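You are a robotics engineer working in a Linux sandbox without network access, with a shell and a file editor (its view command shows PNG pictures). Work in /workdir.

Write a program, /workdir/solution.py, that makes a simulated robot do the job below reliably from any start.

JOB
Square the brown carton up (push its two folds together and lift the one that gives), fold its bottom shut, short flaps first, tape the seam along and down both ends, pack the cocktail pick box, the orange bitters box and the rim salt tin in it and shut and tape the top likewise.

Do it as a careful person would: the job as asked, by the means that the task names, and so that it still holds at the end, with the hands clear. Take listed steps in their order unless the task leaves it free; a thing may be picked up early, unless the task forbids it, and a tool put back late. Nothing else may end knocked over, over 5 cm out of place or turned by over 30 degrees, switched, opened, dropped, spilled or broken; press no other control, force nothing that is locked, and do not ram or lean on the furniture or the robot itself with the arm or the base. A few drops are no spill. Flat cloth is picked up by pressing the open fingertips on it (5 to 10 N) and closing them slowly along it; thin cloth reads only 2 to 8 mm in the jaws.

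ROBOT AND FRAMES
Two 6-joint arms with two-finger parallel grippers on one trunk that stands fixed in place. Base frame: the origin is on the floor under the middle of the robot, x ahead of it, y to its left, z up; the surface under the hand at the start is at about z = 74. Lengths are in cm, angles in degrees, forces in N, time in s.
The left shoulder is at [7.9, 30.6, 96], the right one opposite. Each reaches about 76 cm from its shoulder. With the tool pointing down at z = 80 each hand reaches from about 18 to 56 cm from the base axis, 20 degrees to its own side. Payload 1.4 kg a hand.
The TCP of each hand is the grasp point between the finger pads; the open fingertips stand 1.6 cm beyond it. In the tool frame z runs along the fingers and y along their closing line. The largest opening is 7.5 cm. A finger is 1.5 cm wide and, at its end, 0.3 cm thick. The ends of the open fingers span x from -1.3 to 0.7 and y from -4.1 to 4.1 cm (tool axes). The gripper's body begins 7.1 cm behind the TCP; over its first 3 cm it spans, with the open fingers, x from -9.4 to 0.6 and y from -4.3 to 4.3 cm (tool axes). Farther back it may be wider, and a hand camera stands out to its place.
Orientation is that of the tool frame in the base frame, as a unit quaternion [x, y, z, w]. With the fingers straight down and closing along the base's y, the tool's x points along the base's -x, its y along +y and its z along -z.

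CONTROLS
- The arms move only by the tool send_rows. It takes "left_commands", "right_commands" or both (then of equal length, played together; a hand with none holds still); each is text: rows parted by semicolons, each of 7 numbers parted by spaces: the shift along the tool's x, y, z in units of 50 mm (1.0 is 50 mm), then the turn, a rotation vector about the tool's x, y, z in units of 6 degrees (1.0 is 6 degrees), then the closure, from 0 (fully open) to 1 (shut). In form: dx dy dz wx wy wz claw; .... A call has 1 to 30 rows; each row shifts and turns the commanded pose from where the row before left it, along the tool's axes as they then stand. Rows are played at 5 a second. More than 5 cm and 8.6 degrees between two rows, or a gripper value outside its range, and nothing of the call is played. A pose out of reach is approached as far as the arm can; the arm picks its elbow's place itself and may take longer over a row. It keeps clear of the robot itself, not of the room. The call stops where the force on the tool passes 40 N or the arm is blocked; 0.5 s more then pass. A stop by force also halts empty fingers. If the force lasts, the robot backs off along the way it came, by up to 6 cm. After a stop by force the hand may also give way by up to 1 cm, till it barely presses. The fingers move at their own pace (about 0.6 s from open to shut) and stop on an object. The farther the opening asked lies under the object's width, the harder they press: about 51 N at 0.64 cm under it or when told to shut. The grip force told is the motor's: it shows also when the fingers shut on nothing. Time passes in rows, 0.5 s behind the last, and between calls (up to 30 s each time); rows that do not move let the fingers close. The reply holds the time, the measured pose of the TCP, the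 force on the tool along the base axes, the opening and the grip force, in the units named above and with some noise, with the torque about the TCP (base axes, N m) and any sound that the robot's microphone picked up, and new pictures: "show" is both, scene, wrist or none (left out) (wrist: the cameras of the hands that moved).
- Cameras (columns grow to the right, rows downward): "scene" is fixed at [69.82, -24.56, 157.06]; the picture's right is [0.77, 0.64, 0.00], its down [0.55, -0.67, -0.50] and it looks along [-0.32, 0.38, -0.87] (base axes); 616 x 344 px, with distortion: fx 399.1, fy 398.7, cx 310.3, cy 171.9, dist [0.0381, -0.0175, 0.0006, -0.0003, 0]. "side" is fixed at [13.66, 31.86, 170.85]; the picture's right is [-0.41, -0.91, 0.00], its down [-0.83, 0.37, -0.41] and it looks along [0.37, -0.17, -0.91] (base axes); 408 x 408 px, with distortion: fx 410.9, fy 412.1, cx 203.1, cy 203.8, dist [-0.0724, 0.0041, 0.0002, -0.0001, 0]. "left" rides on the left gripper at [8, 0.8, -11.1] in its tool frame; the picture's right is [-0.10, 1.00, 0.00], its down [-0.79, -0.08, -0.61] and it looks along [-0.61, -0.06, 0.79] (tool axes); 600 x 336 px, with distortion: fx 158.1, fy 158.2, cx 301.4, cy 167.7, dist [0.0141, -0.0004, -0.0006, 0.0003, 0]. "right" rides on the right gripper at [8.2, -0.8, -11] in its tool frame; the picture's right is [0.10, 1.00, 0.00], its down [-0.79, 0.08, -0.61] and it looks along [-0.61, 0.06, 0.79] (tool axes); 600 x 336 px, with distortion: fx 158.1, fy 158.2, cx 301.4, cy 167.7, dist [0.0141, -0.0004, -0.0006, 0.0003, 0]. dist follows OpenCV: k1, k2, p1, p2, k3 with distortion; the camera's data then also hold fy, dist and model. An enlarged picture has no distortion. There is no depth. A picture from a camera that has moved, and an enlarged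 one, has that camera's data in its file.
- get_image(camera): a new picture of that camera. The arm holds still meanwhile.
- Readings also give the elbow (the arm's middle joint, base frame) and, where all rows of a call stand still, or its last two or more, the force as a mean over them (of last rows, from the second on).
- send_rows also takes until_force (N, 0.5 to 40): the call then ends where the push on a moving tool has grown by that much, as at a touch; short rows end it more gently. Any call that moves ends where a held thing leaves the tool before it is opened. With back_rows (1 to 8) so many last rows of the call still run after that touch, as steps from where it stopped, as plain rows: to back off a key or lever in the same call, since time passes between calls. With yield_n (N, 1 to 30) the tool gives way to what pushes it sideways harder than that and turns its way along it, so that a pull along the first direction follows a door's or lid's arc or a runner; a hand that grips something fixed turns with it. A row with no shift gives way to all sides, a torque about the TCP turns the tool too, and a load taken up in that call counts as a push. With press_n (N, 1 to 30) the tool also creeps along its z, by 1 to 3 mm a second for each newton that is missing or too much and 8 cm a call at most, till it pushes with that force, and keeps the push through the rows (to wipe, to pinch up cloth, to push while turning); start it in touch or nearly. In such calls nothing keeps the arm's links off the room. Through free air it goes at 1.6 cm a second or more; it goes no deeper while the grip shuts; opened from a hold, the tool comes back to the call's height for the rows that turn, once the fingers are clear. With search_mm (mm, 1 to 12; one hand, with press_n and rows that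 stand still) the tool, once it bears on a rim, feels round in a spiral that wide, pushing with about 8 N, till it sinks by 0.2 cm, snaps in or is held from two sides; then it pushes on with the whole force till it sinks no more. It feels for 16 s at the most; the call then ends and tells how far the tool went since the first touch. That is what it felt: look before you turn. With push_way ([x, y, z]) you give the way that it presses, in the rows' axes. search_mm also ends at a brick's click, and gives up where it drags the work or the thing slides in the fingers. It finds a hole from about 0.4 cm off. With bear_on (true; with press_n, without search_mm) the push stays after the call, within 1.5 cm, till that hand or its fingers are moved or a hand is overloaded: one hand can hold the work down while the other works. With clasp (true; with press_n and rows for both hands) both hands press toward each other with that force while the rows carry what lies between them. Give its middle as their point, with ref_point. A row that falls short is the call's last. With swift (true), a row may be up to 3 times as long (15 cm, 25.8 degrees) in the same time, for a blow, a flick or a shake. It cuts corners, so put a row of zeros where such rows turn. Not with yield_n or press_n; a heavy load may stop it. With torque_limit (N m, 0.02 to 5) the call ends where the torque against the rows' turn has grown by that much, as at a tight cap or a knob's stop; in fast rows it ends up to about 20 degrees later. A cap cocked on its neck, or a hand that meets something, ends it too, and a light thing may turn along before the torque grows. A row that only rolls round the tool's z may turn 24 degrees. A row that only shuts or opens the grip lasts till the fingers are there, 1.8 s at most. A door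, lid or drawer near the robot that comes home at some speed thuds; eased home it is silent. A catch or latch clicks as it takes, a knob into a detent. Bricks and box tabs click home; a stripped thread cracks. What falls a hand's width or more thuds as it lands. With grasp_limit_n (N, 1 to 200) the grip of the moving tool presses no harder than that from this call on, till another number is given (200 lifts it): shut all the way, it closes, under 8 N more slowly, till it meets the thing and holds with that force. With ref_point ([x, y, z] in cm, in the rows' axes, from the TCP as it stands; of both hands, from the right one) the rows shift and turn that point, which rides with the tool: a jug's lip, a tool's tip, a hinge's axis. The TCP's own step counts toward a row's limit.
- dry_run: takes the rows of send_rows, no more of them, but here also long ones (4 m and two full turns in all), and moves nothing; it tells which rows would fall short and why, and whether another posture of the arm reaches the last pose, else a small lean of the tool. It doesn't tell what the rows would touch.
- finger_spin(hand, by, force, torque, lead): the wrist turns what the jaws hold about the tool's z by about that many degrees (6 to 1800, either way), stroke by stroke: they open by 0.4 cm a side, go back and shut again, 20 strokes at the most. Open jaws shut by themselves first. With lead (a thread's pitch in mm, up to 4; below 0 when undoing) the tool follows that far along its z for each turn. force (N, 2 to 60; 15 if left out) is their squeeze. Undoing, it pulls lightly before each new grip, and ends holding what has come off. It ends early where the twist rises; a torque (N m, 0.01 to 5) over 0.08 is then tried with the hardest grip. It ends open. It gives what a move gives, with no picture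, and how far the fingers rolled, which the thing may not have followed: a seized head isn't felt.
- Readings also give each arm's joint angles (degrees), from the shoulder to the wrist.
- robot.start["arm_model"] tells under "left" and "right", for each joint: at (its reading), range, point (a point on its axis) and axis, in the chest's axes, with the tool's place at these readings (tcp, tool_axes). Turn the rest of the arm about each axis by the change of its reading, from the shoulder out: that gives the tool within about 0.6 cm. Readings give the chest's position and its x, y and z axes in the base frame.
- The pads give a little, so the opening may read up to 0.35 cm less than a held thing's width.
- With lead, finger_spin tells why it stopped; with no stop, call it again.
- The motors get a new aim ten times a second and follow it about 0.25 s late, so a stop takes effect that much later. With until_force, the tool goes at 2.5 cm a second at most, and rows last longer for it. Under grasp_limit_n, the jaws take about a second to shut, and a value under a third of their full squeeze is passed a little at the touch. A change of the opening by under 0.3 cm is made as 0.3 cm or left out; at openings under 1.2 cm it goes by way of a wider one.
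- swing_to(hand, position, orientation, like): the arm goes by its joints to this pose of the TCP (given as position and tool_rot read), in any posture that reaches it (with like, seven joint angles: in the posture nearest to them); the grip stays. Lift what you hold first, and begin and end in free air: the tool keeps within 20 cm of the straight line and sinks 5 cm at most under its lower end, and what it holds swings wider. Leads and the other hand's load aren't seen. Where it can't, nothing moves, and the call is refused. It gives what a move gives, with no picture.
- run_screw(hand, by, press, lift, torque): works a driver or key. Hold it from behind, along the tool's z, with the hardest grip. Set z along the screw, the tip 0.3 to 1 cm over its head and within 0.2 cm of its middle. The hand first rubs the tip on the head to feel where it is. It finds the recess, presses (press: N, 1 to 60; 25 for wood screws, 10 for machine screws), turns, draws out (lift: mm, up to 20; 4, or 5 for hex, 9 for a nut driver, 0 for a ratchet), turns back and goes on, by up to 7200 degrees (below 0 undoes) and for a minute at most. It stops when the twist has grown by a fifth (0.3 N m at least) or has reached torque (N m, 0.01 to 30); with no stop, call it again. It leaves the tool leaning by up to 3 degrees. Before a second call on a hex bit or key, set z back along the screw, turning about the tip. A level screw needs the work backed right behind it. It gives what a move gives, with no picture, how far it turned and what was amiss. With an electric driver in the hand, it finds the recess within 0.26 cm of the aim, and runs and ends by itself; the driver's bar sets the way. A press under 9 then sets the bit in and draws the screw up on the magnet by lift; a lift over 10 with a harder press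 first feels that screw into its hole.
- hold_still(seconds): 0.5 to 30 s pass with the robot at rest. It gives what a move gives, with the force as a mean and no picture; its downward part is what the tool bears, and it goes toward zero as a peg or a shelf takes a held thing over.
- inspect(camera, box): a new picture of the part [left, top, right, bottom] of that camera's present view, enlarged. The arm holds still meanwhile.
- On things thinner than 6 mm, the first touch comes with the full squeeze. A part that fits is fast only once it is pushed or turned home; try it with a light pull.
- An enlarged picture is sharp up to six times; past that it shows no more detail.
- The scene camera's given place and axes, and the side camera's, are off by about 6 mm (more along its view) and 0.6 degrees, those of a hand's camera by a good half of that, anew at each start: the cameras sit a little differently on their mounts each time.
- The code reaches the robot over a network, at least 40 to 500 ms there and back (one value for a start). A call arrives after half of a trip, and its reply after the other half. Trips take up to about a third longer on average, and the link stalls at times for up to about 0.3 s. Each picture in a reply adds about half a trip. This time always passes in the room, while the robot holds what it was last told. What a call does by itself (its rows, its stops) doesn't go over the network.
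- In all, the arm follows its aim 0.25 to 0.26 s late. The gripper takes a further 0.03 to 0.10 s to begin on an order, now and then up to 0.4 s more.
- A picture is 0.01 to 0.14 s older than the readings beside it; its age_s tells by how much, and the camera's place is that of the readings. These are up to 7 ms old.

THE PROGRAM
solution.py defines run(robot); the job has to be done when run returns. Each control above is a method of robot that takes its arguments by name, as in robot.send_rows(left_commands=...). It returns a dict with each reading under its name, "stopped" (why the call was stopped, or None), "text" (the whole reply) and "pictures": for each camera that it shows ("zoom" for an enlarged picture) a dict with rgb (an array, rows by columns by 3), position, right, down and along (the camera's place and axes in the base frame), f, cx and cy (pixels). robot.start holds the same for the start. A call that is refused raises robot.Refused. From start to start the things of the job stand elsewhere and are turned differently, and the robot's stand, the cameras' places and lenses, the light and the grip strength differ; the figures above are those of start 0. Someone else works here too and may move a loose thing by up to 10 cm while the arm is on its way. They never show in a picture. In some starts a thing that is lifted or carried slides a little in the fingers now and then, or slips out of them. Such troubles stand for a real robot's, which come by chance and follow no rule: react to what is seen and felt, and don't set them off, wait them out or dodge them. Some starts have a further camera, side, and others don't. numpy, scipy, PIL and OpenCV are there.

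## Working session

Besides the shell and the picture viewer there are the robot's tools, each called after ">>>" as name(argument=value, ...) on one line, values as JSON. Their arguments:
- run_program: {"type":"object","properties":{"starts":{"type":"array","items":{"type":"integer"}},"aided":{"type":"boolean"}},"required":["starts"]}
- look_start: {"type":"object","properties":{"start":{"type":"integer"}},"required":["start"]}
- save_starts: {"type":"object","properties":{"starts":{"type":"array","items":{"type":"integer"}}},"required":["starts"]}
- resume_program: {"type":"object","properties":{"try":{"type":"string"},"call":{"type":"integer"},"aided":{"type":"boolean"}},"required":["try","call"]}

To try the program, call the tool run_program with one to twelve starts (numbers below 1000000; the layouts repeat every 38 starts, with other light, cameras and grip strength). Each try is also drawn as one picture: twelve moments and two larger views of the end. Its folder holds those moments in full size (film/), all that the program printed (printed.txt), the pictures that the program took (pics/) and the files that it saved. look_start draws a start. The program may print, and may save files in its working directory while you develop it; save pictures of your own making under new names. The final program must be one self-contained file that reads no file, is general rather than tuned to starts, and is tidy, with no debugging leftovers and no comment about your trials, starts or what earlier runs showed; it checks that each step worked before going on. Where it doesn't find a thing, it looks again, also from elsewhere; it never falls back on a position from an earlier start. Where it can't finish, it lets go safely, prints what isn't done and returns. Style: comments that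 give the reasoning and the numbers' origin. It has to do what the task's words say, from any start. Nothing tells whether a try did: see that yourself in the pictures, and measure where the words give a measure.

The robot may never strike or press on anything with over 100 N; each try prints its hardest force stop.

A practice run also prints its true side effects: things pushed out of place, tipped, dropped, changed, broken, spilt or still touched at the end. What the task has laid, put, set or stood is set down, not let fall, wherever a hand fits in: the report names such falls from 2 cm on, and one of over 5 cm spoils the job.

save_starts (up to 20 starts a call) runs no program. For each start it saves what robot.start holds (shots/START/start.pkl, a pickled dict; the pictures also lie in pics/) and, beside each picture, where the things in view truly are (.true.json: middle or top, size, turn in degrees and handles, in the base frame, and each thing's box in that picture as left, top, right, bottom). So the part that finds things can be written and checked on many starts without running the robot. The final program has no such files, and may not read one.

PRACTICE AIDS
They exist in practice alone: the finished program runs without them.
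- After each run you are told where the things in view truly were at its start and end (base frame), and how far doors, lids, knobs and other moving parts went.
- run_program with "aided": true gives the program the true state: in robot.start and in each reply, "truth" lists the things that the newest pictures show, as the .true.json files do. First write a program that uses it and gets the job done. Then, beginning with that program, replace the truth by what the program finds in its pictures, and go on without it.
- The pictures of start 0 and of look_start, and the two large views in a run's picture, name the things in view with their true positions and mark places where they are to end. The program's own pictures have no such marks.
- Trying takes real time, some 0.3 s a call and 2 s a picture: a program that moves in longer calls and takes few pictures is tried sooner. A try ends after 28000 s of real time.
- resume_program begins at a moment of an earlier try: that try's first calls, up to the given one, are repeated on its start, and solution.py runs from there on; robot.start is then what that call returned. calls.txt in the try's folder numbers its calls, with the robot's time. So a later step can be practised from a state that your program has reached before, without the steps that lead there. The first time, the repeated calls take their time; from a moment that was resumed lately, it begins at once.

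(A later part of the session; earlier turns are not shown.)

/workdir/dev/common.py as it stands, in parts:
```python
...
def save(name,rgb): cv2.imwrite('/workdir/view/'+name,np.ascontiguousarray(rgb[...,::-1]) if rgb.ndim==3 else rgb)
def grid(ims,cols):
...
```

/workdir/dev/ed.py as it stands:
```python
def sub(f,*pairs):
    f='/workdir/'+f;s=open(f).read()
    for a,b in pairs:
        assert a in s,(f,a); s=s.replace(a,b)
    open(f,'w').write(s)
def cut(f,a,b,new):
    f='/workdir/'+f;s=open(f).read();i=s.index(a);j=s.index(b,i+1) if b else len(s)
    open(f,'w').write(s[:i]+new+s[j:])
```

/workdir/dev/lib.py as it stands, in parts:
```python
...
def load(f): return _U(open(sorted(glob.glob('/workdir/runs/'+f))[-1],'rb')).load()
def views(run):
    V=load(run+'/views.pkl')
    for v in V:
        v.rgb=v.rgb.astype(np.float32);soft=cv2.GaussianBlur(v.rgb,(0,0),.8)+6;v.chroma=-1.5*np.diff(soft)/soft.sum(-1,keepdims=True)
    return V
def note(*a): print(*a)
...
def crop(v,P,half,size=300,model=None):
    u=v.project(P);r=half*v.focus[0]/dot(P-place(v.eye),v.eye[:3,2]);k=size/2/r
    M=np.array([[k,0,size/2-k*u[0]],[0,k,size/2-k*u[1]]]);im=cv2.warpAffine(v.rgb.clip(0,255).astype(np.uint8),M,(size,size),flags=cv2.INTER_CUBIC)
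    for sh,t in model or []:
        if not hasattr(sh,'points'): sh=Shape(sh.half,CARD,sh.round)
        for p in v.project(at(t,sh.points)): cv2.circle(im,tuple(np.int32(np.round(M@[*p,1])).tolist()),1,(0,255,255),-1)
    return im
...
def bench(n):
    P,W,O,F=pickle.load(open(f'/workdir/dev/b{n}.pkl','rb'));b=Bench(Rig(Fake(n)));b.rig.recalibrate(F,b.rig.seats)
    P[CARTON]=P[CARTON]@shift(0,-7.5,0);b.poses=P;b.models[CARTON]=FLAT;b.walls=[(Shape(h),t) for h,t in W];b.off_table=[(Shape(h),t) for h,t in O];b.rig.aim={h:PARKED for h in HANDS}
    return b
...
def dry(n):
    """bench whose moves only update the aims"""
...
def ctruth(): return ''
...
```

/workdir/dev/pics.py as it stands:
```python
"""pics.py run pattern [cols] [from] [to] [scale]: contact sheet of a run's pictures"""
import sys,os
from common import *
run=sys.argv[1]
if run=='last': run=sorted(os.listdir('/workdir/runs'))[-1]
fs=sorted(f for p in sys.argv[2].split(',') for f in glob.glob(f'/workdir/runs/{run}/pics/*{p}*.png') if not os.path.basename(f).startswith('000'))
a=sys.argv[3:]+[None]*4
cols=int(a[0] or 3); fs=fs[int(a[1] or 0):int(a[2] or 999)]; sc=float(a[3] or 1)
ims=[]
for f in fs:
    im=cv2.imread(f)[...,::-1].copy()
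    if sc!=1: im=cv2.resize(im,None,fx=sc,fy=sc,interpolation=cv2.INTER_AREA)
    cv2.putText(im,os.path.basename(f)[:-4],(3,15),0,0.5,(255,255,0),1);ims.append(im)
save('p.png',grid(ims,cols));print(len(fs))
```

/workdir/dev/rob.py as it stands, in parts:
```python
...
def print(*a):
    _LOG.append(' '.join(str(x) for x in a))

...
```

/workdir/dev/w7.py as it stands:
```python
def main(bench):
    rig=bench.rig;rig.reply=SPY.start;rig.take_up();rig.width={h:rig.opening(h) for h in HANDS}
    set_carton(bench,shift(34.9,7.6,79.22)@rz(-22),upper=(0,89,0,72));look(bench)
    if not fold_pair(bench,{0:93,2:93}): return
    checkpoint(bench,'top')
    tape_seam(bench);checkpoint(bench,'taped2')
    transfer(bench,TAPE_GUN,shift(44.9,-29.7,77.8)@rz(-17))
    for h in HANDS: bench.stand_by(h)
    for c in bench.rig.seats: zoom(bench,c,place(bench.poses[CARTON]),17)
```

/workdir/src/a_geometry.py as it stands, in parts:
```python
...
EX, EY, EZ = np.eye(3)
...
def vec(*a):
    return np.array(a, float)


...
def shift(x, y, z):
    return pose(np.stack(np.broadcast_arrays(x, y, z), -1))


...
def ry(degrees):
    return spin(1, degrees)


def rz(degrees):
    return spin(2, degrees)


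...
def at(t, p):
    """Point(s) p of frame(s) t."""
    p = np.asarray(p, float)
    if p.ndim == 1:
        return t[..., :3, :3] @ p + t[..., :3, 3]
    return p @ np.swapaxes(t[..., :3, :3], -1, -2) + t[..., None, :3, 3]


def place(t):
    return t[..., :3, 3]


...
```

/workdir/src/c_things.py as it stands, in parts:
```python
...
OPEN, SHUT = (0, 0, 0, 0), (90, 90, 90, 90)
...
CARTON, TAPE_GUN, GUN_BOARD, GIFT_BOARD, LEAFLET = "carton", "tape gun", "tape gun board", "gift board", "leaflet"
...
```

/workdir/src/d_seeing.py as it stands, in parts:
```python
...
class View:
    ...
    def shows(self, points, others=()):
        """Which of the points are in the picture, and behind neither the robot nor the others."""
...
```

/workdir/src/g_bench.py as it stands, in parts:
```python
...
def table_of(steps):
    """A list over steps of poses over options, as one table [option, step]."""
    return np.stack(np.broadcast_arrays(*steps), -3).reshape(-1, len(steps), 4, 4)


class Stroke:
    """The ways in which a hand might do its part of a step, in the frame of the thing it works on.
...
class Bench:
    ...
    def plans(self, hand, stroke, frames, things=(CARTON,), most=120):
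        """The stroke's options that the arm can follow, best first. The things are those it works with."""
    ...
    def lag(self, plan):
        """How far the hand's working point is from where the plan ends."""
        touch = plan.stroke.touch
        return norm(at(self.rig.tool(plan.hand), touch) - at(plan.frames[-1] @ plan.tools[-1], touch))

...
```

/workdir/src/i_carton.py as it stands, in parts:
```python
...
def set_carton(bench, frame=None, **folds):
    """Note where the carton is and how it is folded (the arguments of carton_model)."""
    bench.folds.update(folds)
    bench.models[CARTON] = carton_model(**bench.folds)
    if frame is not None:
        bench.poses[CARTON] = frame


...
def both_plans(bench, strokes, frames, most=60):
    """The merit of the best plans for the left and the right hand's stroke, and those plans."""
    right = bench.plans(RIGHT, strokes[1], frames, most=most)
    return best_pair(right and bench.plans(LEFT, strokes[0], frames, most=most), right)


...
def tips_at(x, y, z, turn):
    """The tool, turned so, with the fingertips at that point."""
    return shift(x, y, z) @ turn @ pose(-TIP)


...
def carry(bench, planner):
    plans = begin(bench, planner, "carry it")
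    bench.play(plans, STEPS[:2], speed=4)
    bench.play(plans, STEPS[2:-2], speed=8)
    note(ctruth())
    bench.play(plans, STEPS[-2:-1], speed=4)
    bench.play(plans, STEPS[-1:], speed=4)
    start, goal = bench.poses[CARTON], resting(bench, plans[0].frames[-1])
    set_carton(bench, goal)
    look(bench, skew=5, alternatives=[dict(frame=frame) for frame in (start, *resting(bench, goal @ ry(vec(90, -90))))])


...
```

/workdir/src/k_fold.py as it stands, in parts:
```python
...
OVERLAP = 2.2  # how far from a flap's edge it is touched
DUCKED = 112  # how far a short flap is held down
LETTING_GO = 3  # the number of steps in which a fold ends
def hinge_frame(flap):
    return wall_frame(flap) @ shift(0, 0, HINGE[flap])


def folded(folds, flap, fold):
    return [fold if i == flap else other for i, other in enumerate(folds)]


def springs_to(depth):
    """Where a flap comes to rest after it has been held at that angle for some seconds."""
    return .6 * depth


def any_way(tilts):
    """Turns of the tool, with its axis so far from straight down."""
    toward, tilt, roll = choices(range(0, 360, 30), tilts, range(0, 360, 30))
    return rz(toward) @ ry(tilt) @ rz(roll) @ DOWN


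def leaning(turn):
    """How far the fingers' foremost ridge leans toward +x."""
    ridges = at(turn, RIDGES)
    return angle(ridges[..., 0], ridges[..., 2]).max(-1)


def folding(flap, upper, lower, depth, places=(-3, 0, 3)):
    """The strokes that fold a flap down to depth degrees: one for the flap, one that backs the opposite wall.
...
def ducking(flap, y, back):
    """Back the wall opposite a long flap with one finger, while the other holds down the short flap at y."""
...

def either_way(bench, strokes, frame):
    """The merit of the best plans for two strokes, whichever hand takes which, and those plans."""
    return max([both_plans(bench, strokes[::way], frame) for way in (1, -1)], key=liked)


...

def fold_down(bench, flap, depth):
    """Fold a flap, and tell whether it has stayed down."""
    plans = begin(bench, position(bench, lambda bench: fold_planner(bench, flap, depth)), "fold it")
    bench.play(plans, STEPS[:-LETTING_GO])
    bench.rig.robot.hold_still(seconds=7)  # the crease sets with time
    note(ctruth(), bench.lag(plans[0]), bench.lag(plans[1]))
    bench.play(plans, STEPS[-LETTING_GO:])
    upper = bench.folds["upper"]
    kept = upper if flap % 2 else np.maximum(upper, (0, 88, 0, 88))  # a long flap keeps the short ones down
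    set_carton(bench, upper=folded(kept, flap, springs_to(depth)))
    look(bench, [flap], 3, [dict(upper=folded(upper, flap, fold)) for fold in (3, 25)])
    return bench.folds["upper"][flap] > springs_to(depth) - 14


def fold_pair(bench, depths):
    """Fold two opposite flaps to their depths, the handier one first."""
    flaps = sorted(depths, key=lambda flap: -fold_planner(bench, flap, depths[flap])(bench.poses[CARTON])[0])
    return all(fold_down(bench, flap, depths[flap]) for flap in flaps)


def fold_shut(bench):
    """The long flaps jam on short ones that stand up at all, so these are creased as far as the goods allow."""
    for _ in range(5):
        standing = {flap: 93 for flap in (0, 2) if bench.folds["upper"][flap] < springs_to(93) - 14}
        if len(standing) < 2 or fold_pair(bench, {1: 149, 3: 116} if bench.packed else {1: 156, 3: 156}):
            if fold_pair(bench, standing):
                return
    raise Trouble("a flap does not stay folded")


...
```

```bash
cd /workdir; cat > /tmp/e.py <<'E'
import sys;sys.path.insert(0,'/workdir/dev')
from ed import *
cut('src/k_fold.py','def either_way(','def fold_down(','''def pinning(flap, scenes):
    """Press a long flap shut, and with it the short ones. The carton is then held by its friction on the table."""
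    turn = any_way((8, 22, 36, 50))
    turn = turn[leaning(turn) < 36]
    folds = np.array([28, 65] + (len(scenes) - 4) * [90] + [65, 28])
    return Stroke(table_of([hinge_frame(flap) @ tips_at(*at(ry(fold), (-.3, 0, 4)), turn) for fold in folds]), scenes,
                  forces=np.outer(np.interp(folds, (55, 90), (0, 13)), -EZ), touching=4)


def either_way(bench, strokes, frame):
    """The merit of the best plans for two strokes, whichever hand takes which, and those plans."""
    return max([both_plans(bench, strokes[::way], frame) for way in (1, -1)], key=liked)


def fold_planner(bench, flap, depth):
    """Over the tall goods, short flap 3 cannot be creased far enough to stay down by itself."""
    upper, lower = bench.folds["upper"], bench.folds["lower"]
    if flap % 2 or not bench.packed:
        push, back = folding(flap, upper, lower, depth)
    elif is_down(bench, flap - 2, LEVEL):
        push, back = folding(flap, upper, lower, depth, [0])
        back = pinning(flap - 2, back.scenes)
    else:
        y = 7.2 * (1 - flap)
        push, back = folding(flap, folded(upper, 3, DUCKED), lower, depth, [.9 * y])
        back = ducking(flap, y, back)
    return lambda frame: either_way(bench, (push, back), frame)


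def is_down(bench, flap, depth):
    return bench.folds["upper"][flap] > min(springs_to(depth) - 14, 50)  # lower down, its angle hardly shows


''')
sub('src/k_fold.py',('''    return bench.folds["upper"][flap] > springs_to(depth) - 14
''','''    return is_down(bench, flap, depth)
'''),('''{flap: 93 for flap in (0, 2) if bench.folds["upper"][flap] < springs_to(93) - 14}''','''{flap: LEVEL for flap in (0, 2) if not is_down(bench, flap, LEVEL)}'''),
("DUCKED = 112  # how far a short flap is held down","LEVEL, DUCKED = 93, 112  # how far a long flap is folded, and a short one held down meanwhile"),
('''    flaps = sorted(depths, key=lambda flap: -fold_planner(bench, flap, depths[flap])(bench.poses[CARTON])[0])
''','''    tight = 2 * (bench.folds["opening"] < 90)  # the long flap toward which short flap 1 is skewed
    flaps = sorted(depths, key=lambda flap: (flap == tight) / 2 - fold_planner(bench, flap, depths[flap])(bench.poses[CARTON])[0])
'''),("{1: 149,","{1: 150,"),("note(ctruth(), bench.lag(plans[0]), bench.lag(plans[1]))","note(ctruth())"))
E
python3 /tmp/e.py; cat > /tmp/a.py <<'E'
import sys;sys.path.insert(0,'/workdir/dev')
from lib import *
b=dry(0);b.packed=dict.fromkeys(GOODS)
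for up,fl,d_ in (((0,89,52,88),0,93),):
  set_carton(b,shift(35,9,79.22)@rz(161),opening=90,upper=up,lower=SHUT);p=fold_planner(b,fl,d_);print(up,fl)
  for x,y in ((35,9),(42,4),(42,-8)): print(' ',x,y,*['%4.1f'%m if m>0 else '   .' for h in range(-180,180,20) for m in [p(shift(x,y,79.22)@rz(h))[0]]])
E
python3 /tmp/a.py; cd dev; ./B w7.py 056 x
```

```text
(0, 89, 52, 88) 0
  35 9  1.0  1.0  1.0  1.0  1.0  1.0  1.0  1.0  0.8  0.8  1.0  1.0  1.0  1.0  1.0  1.0  1.0  1.0
  42 4  1.0  1.0  1.0  1.0  1.0  1.0  1.0  1.0    .    .  0.8  1.0  1.0  1.0  1.0  1.0  1.0  1.0
  42 -8  1.0  1.0  1.0  1.0  1.0  1.0  1.0  1.0  0.8    .    .  0.8  1.0  1.0  1.0  1.0  1.0  1.0
/workdir/runs/056_start0/cp_x_470.pkl
```

>>> resume_program(try="056_start0", call=470, aided=true)

```text
start 0: the program ran to its end; ended at 1660 s after 148 calls; force stops 0; side effects: carton back top is still touched; tape gun is still touched; picture: runs/059_start0/film.png
truly, at the start (base frame, cm): brown carton middle [41.3, 12.3, 74.2], turned -105.0 degrees; cocktail pick box middle [41.1, 44.8, 76.0], turned -141.0 degrees; brown carton inside top [37.0, 13.5, 81.8], turned -105.0 degrees; orange bitters box middle [46.7, 37.8, 76.9], turned -141.0 degrees; rim salt tin middle [35.3, 52.0, 76.8], turned -141.0 degrees; brown carton back bottom flap middle [28.8, 0.1, 75.1], turned to 0.0 degrees (shut 90.0, open 0.0); brown carton back wall middle [37.4, -2.2, 75.1], turned to 178.0 degrees (shut 90.0, open 0.0); gift board middle [40.8, 45.2, 74.4], turned -141.0 degrees; brown carton front bottom flap middle [32.7, 14.6, 74.2], turned to 0.0 degrees (shut 90.0, open 0.0); brown carton back top flap middle [46.0, -4.5, 75.1], turned to 0.0 degrees (shut 90.0, open 0.0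); brown carton left bottom flap middle [33.9, 17.4, 74.8], turned to 0.0 degrees (shut 90.0, open 0.0); brown carton left wall middle [42.1, 15.2, 74.8], turned to 2.0 degrees (shut 90.0, open 0.0); brown carton front top flap middle [49.9, 10.0, 74.2], turned to 0.0 degrees (shut 90.0, open 0.0); brown carton left top flap middle [50.3, 13.0, 74.8], turned to 0.0 degrees (shut 90.0, open 0.0); red tape gun middle [45.7, -29.5, 77.8], turned -17.0 degrees; tape gun board middle [46.1, -29.9, 74.4], turned -107.0 degrees
truly, at the end (base frame, cm): brown carton middle [52.2, -1.4, 79.2], turned -85.0 degrees; brown carton back top flap middle [40.8, -3.1, 84.3], turned to 90.4 degrees (shut 90.0, open 0.0); brown carton front top flap middle [48.4, -1.8, 84.3], turned to 90.3 degrees (shut 90.0, open 0.0); brown carton right top flap middle [45.0, -9.3, 83.9], turned to 90.5 degrees (shut 90.0, open 0.0); brown carton left top flap middle [44.2, 4.4, 83.9], turned to 90.1 degrees (shut 90.0, open 0.0); red tape gun middle [43.2, 13.5, 93.9], turned -84.0 degrees; brown carton back wall middle [37.0, -3.4, 79.2], turned to 92.6 degrees (shut 90.0, open 0.0); brown carton right wall middle [45.5, -13.1, 79.2], turned to 87.4 degrees (shut 90.0, open 0.0); brown carton left wall middle [43.6, 8.2, 79.2], turned to 87.4 degrees (shut 90.0, open 0.0); tape gun board middle [46.1, -29.9, 74.4], turned -107.0 degrees; carton leaflet middle [73.6, 11.8, 87.3], turned -73.0 degrees; gift board middle [40.8, 45.2, 74.4], turned -141.0 degrees
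truly, parts that move: brown carton back bottom flap turns from 90 (shut) to 0 (open) degrees: 0 at the start, 0 to 90.2 on the way, 90 at the end; brown carton back wall turns from 90 (shut) to 0 (open) degrees: 178 at the start, 92.6 to 178 on the way, 92.6 at the end; brown carton front bottom flap turns from 90 (shut) to 0 (open) degrees: 0 at the start, 0 to 90.2 on the way, 90 at the end; brown carton back top flap turns from 90 (shut) to 0 (open) degrees: 0 at the start, 0 to 90.4 on the way, 90.4 at the end; brown carton left bottom flap turns from 90 (shut) to 0 (open) degrees: 0 at the start, 0 to 89.9 on the way, 89.7 at the end; brown carton left wall turns from 90 (shut) to 0 (open) degrees: 2 at the start, 2 to 87.4 on the way, 87.4 at the end; brown carton front top flap turns from 90 (shut) to 0 (open) degrees: 0 at the start, 0 to 90.4 on the way, 90.3 at the end; brown carton left top flap turns from 90 (shut) to 0 (open) degrees: 0 at the start, 0 to 92.4 on the way, 90.1 at the end
```

```bash
cd /workdir/dev && ./G | sed -E 's/b [0-9 -]+ t/t/'; python3 pics.py last zoom 2
```

```text
/workdir/runs/059_start0
474 look [7.5] [-0.2 -0.2] 92.66 [] 0.9 |C 42.7 5.1 79.2 y -112.0 t 90 W 87 t 72 90 0 0
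474 fold it 1.00 
480 look [6.6] [-0. -0.] 91.49 [] 1.0 |C 42.7 5.1 79.2 y -112.0 t 90 W 87 t 72 90 0 0
483 |C 42.7 4.9 79.2 y -112.0 t 90 W 87 t 92 90 90 0
488 look [6.6 5.9 5.9 6.6 5.9 5.8] [ 0. -0.2] 91.73 [54.5] 1.0 |C 42.7 4.9 79.2 y -112.0 t 90 W 87 t 89 90 53 0
488 fold it 1.00 
495 look [8.] [ 0. -0.1] 92.46 [] 0.9 |C 42.7 4.9 79.2 y -112.0 t 90 W 87 t 89 90 53 0
498 |C 42.7 4.9 79.2 y -112.0 t 90 W 87 t 90 90 90 90
503 look [9.2 8.2 8.7 9.2 8.2 8.7] [-0. 0.] 92.37 [54.3] 1.0 |C 42.7 4.9 79.2 y -112.0 t 90 W 87 t 89 90 53 53
503 == checkpoint top
503 position -1 0.79 (([44., -3.]), 8, -22)
503 carry it 1.00 
510 look [8.3] [0. 0.1] 92.31 [] 0.9 |C 42.7 4.9 79.2 y -112.0 t 90 W 87 t 89 90 53 53
513 |C 52.0 -1.5 79.4 y -85.0 t 87 W 87 t 89 90 53 53
519 look [ 7.6 -0.5 1.8 1.6] [-0.2 0.2] 92.30 [] 0.9 |C 52.2 -1.4 79.2 y -85.0 t 90 W 87 t 89 90 53 53
519 take tape gun 0.54 right
525 locate tape gun 0.84 1 -0.4
529 tape it 0.69 
537 look [8.5] [-0. -0.] 91.97 [] 1.0 |C 52.2 -1.4 79.2 y -85.0 t 90 W 87 t 89 90 53 53
539 heard rip, snap, rip, rip
540 heard rip, rip, rip
541 heard rip, rip
541 [False, True] 0.75
542 heard rip, rip, rip
543 heard rip, snap
554 look [7.7 7.2 8.6 7.5] [0.1 0. ] 92.16 [59.7 81.2] 0.9 |C 52.2 -1.4 79.2 y -85.0 t 90 W 87 t 90 90 90 90
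554 take tape gun 0.62 right
558 locate tape gun 0.82 1 -0.5
562 tape it 0.66 
569 look [8.1] [0. 0.] 92.29 [] 0.8 |C 52.2 -1.4 79.2 y -85.0 t 90 W 87 t 90 90 90 90
571 heard rip, snap, rip
572 heard rip, rip, rip
573 heard rip, rip
573 [False, True] 0.94
574 heard rip, rip, rip
575 heard rip, snap
586 look [8.5 7.9 8.9 7.9] [0. 0.] 92.08 [80.1 86.4] 0.8 |C 52.2 -1.4 79.2 y -85.0 t 90 W 87 t 90 91 90 90
586 take tape gun 0.82 right
590 locate tape gun 0.80 1 -0.8
594 tape it 0.70 
601 look [8.9] [-0.1 0. ] 92.02 [] 0.9 |C 52.2 -1.4 79.2 y -85.0 t 90 W 87 t 90 91 90 90
603 heard rip, rip
604 heard rip, rip, rip
605 heard rip, rip
608 heard rip
609 heard rip, rip
610 heard rip
616 heard rip, rip
617 heard rip
617 [True, True, True, True, True] |C 52.2 -1.4 79.2 y -85.0 t 90 W 87 t 90 90 90 90
618 heard snap
618 FAIL play:784 < move:772 < play:992 < lay_strip:1964 < tape_seam:1976 < main:2156 Blocked('row 26 (row 26: the arm would meet the other arm; shortno pics
```

```bash
cd /workdir/dev; for a in "538 540" "570 571" "602 603" "617 618"; do ./C 059 $a | cut -c1-90; done; cat > /tmp/a.py <<'E'
import sys;sys.path.insert(0,'/workdir/dev')
from lib import *
V=views('059*');P=vec(43,8,81)
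save('p.png',grid([crop(v,P,12,300) for v in V if v.call>545 and v.shows(P[None])[0] and place(v.eye)[1]>12][:12],4))
calls,_=pickle.load(open('/workdir/runs/059_start0/calls.pkl','rb'));print(calls[-1][2].get('stopped'),[v for k,v in calls[-1][2].items() if 'reach' in k])
E
python3 /tmp/a.py; grep -E '^ *(538|539|618)\b' ../runs/059_start0/calls.txt | cut -c1-100
```

```text
538 [42.4  6.2 84.3] 5.11 [-3  2 24] [ 47.8 -26.8  97.9] 2.17 [-1  0 -2] C 52.2 -1.4 79.2 
539 [42.4  6.2 84.3] 5.11 [-1  1 24] [ 47.4 -23.  101. ] 2.17 [ 1 -4 -6] C 52.2 -1.4 79.2 
540 [42.4  6.2 84.3] 5.08 [-2  1 24] [ 46.9 -16.4 104.2] 2.17 [ 0 -2  5] C 52.2 -1.4 79.2 
570 [42.9  5.6 84.4] 5.18 [ 0  0 22] [ 47.8 -26.6  97.9] 2.17 [ 2  0 -4] C 52.2 -1.4 79.2 
571 [42.9  5.6 84.4] 5.18 [ 0  0 22] [ 47.4 -23.  100.9] 2.17 [ 0 -3 -5] C 52.2 -1.4 79.2 
602 [42.2  7.1 84.1] 4.97 [-3  2 26] [ 47.9 -26.5  97.9] 2.17 [-2  0 -2] C 52.2 -1.4 79.2 
603 [42.2  7.1 84.1] 4.97 [-3  2 25] [ 47.5 -23.  101. ] 2.17 [ 1 -3 -7] C 52.2 -1.4 79.2 
617 [42.4 -3.3 83.6] 0.0 [-5  0 30] [42.7 24.1 93.6] 2.17 [ 0  4 -2] C 52.2 -1.4 79.2 -85.
618 [42.4 -3.3 83.6] 0.0 [-7  1 31] [43.5 17.6 98.1] 2.17 [ 0  6 -4] C 52.2 -1.4 79.2 -85.
None ['row 26 (row 26: the arm would meet the other arm; short by 0.4 cm and 1.0 degrees)']
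538 1410.4 s send_rows
539 1414.9 s send_rows
618 1660.0 s send_rows
```

View /workdir/view/p.png

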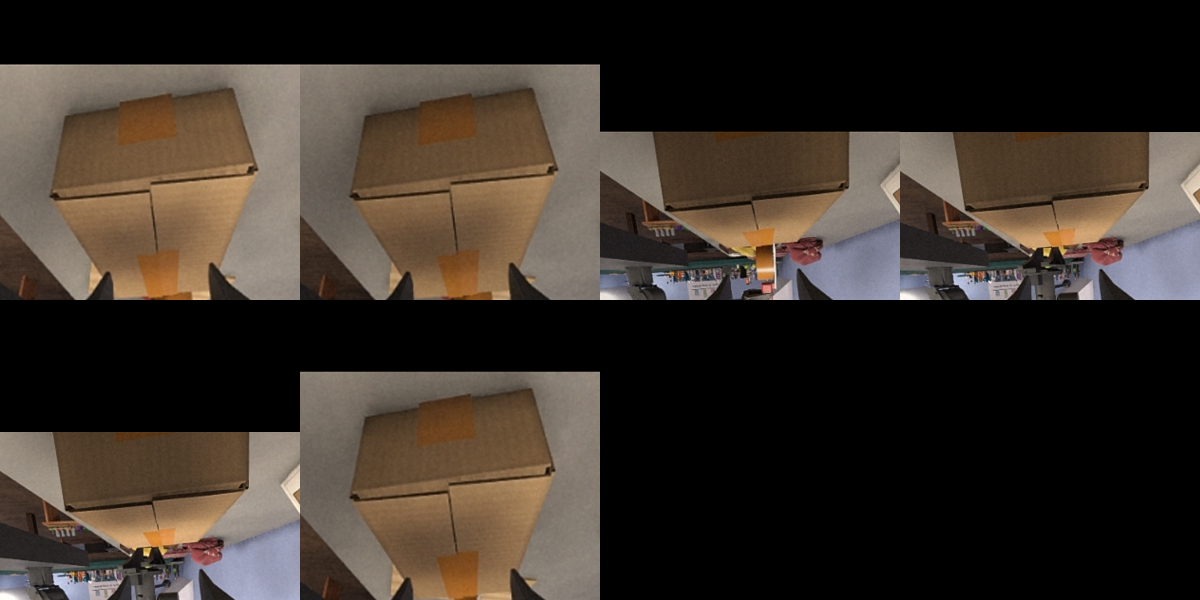

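```bash
cd /workdir; wc -l src/*.py; ls dev
```

```text
   124 src/a_geometry.py
   124 src/b_arms.py
   155 src/c_things.py
   224 src/d_seeing.py
    70 src/e_paths.py
   101 src/f_rig.py
   196 src/g_bench.py
   212 src/h_survey.py
   219 src/i_carton.py
   112 src/j_square.py
   156 src/k_fold.py
   165 src/l_handle.py
   124 src/m_tape.py
    79 src/n_pack.py
  2061 total
B
C
F
G
L
b0.pkl
b12.pkl
b13.pkl
b16.pkl
b17.pkl
b21.pkl
b22.pkl
b28.pkl
b3.pkl
b35.pkl
b7.pkl
b9.pkl
build.py
cal0.py
cal1.py
cal2.py
cal3.py
cal4.py
chk.py
col.py
common.py
e1.py
e10.py
e11.py
e12.py
e13.py
e14.py
e14h.txt
e15.py
e16.py
e2.py
e3.py
e4.py
e5.py
e6.py
e7.py
e8.py
e9.py
ed.py
f0.txt
hook.py
kin.py
lay.py
lib.py
ov.py
pics.py
rob.py
s1.py
s2.py
src_old
t0.py
t1.py
t10.py
t11.py
t12.py
t13.py
t14.py
t15.py
t16.py
t17.py
t18.py
t19.py
t2.py
t20.py
t21.py
t22.py
t3.py
t4.py
t5.py
t6.py
t7.py
t8.py
t9.py
w1.py
w2.py
w3.py
w4.py
w5.py
w6.py
w7.py
x1.py
y1.py
y2.py
z1.py
z2.py
z3.py
```

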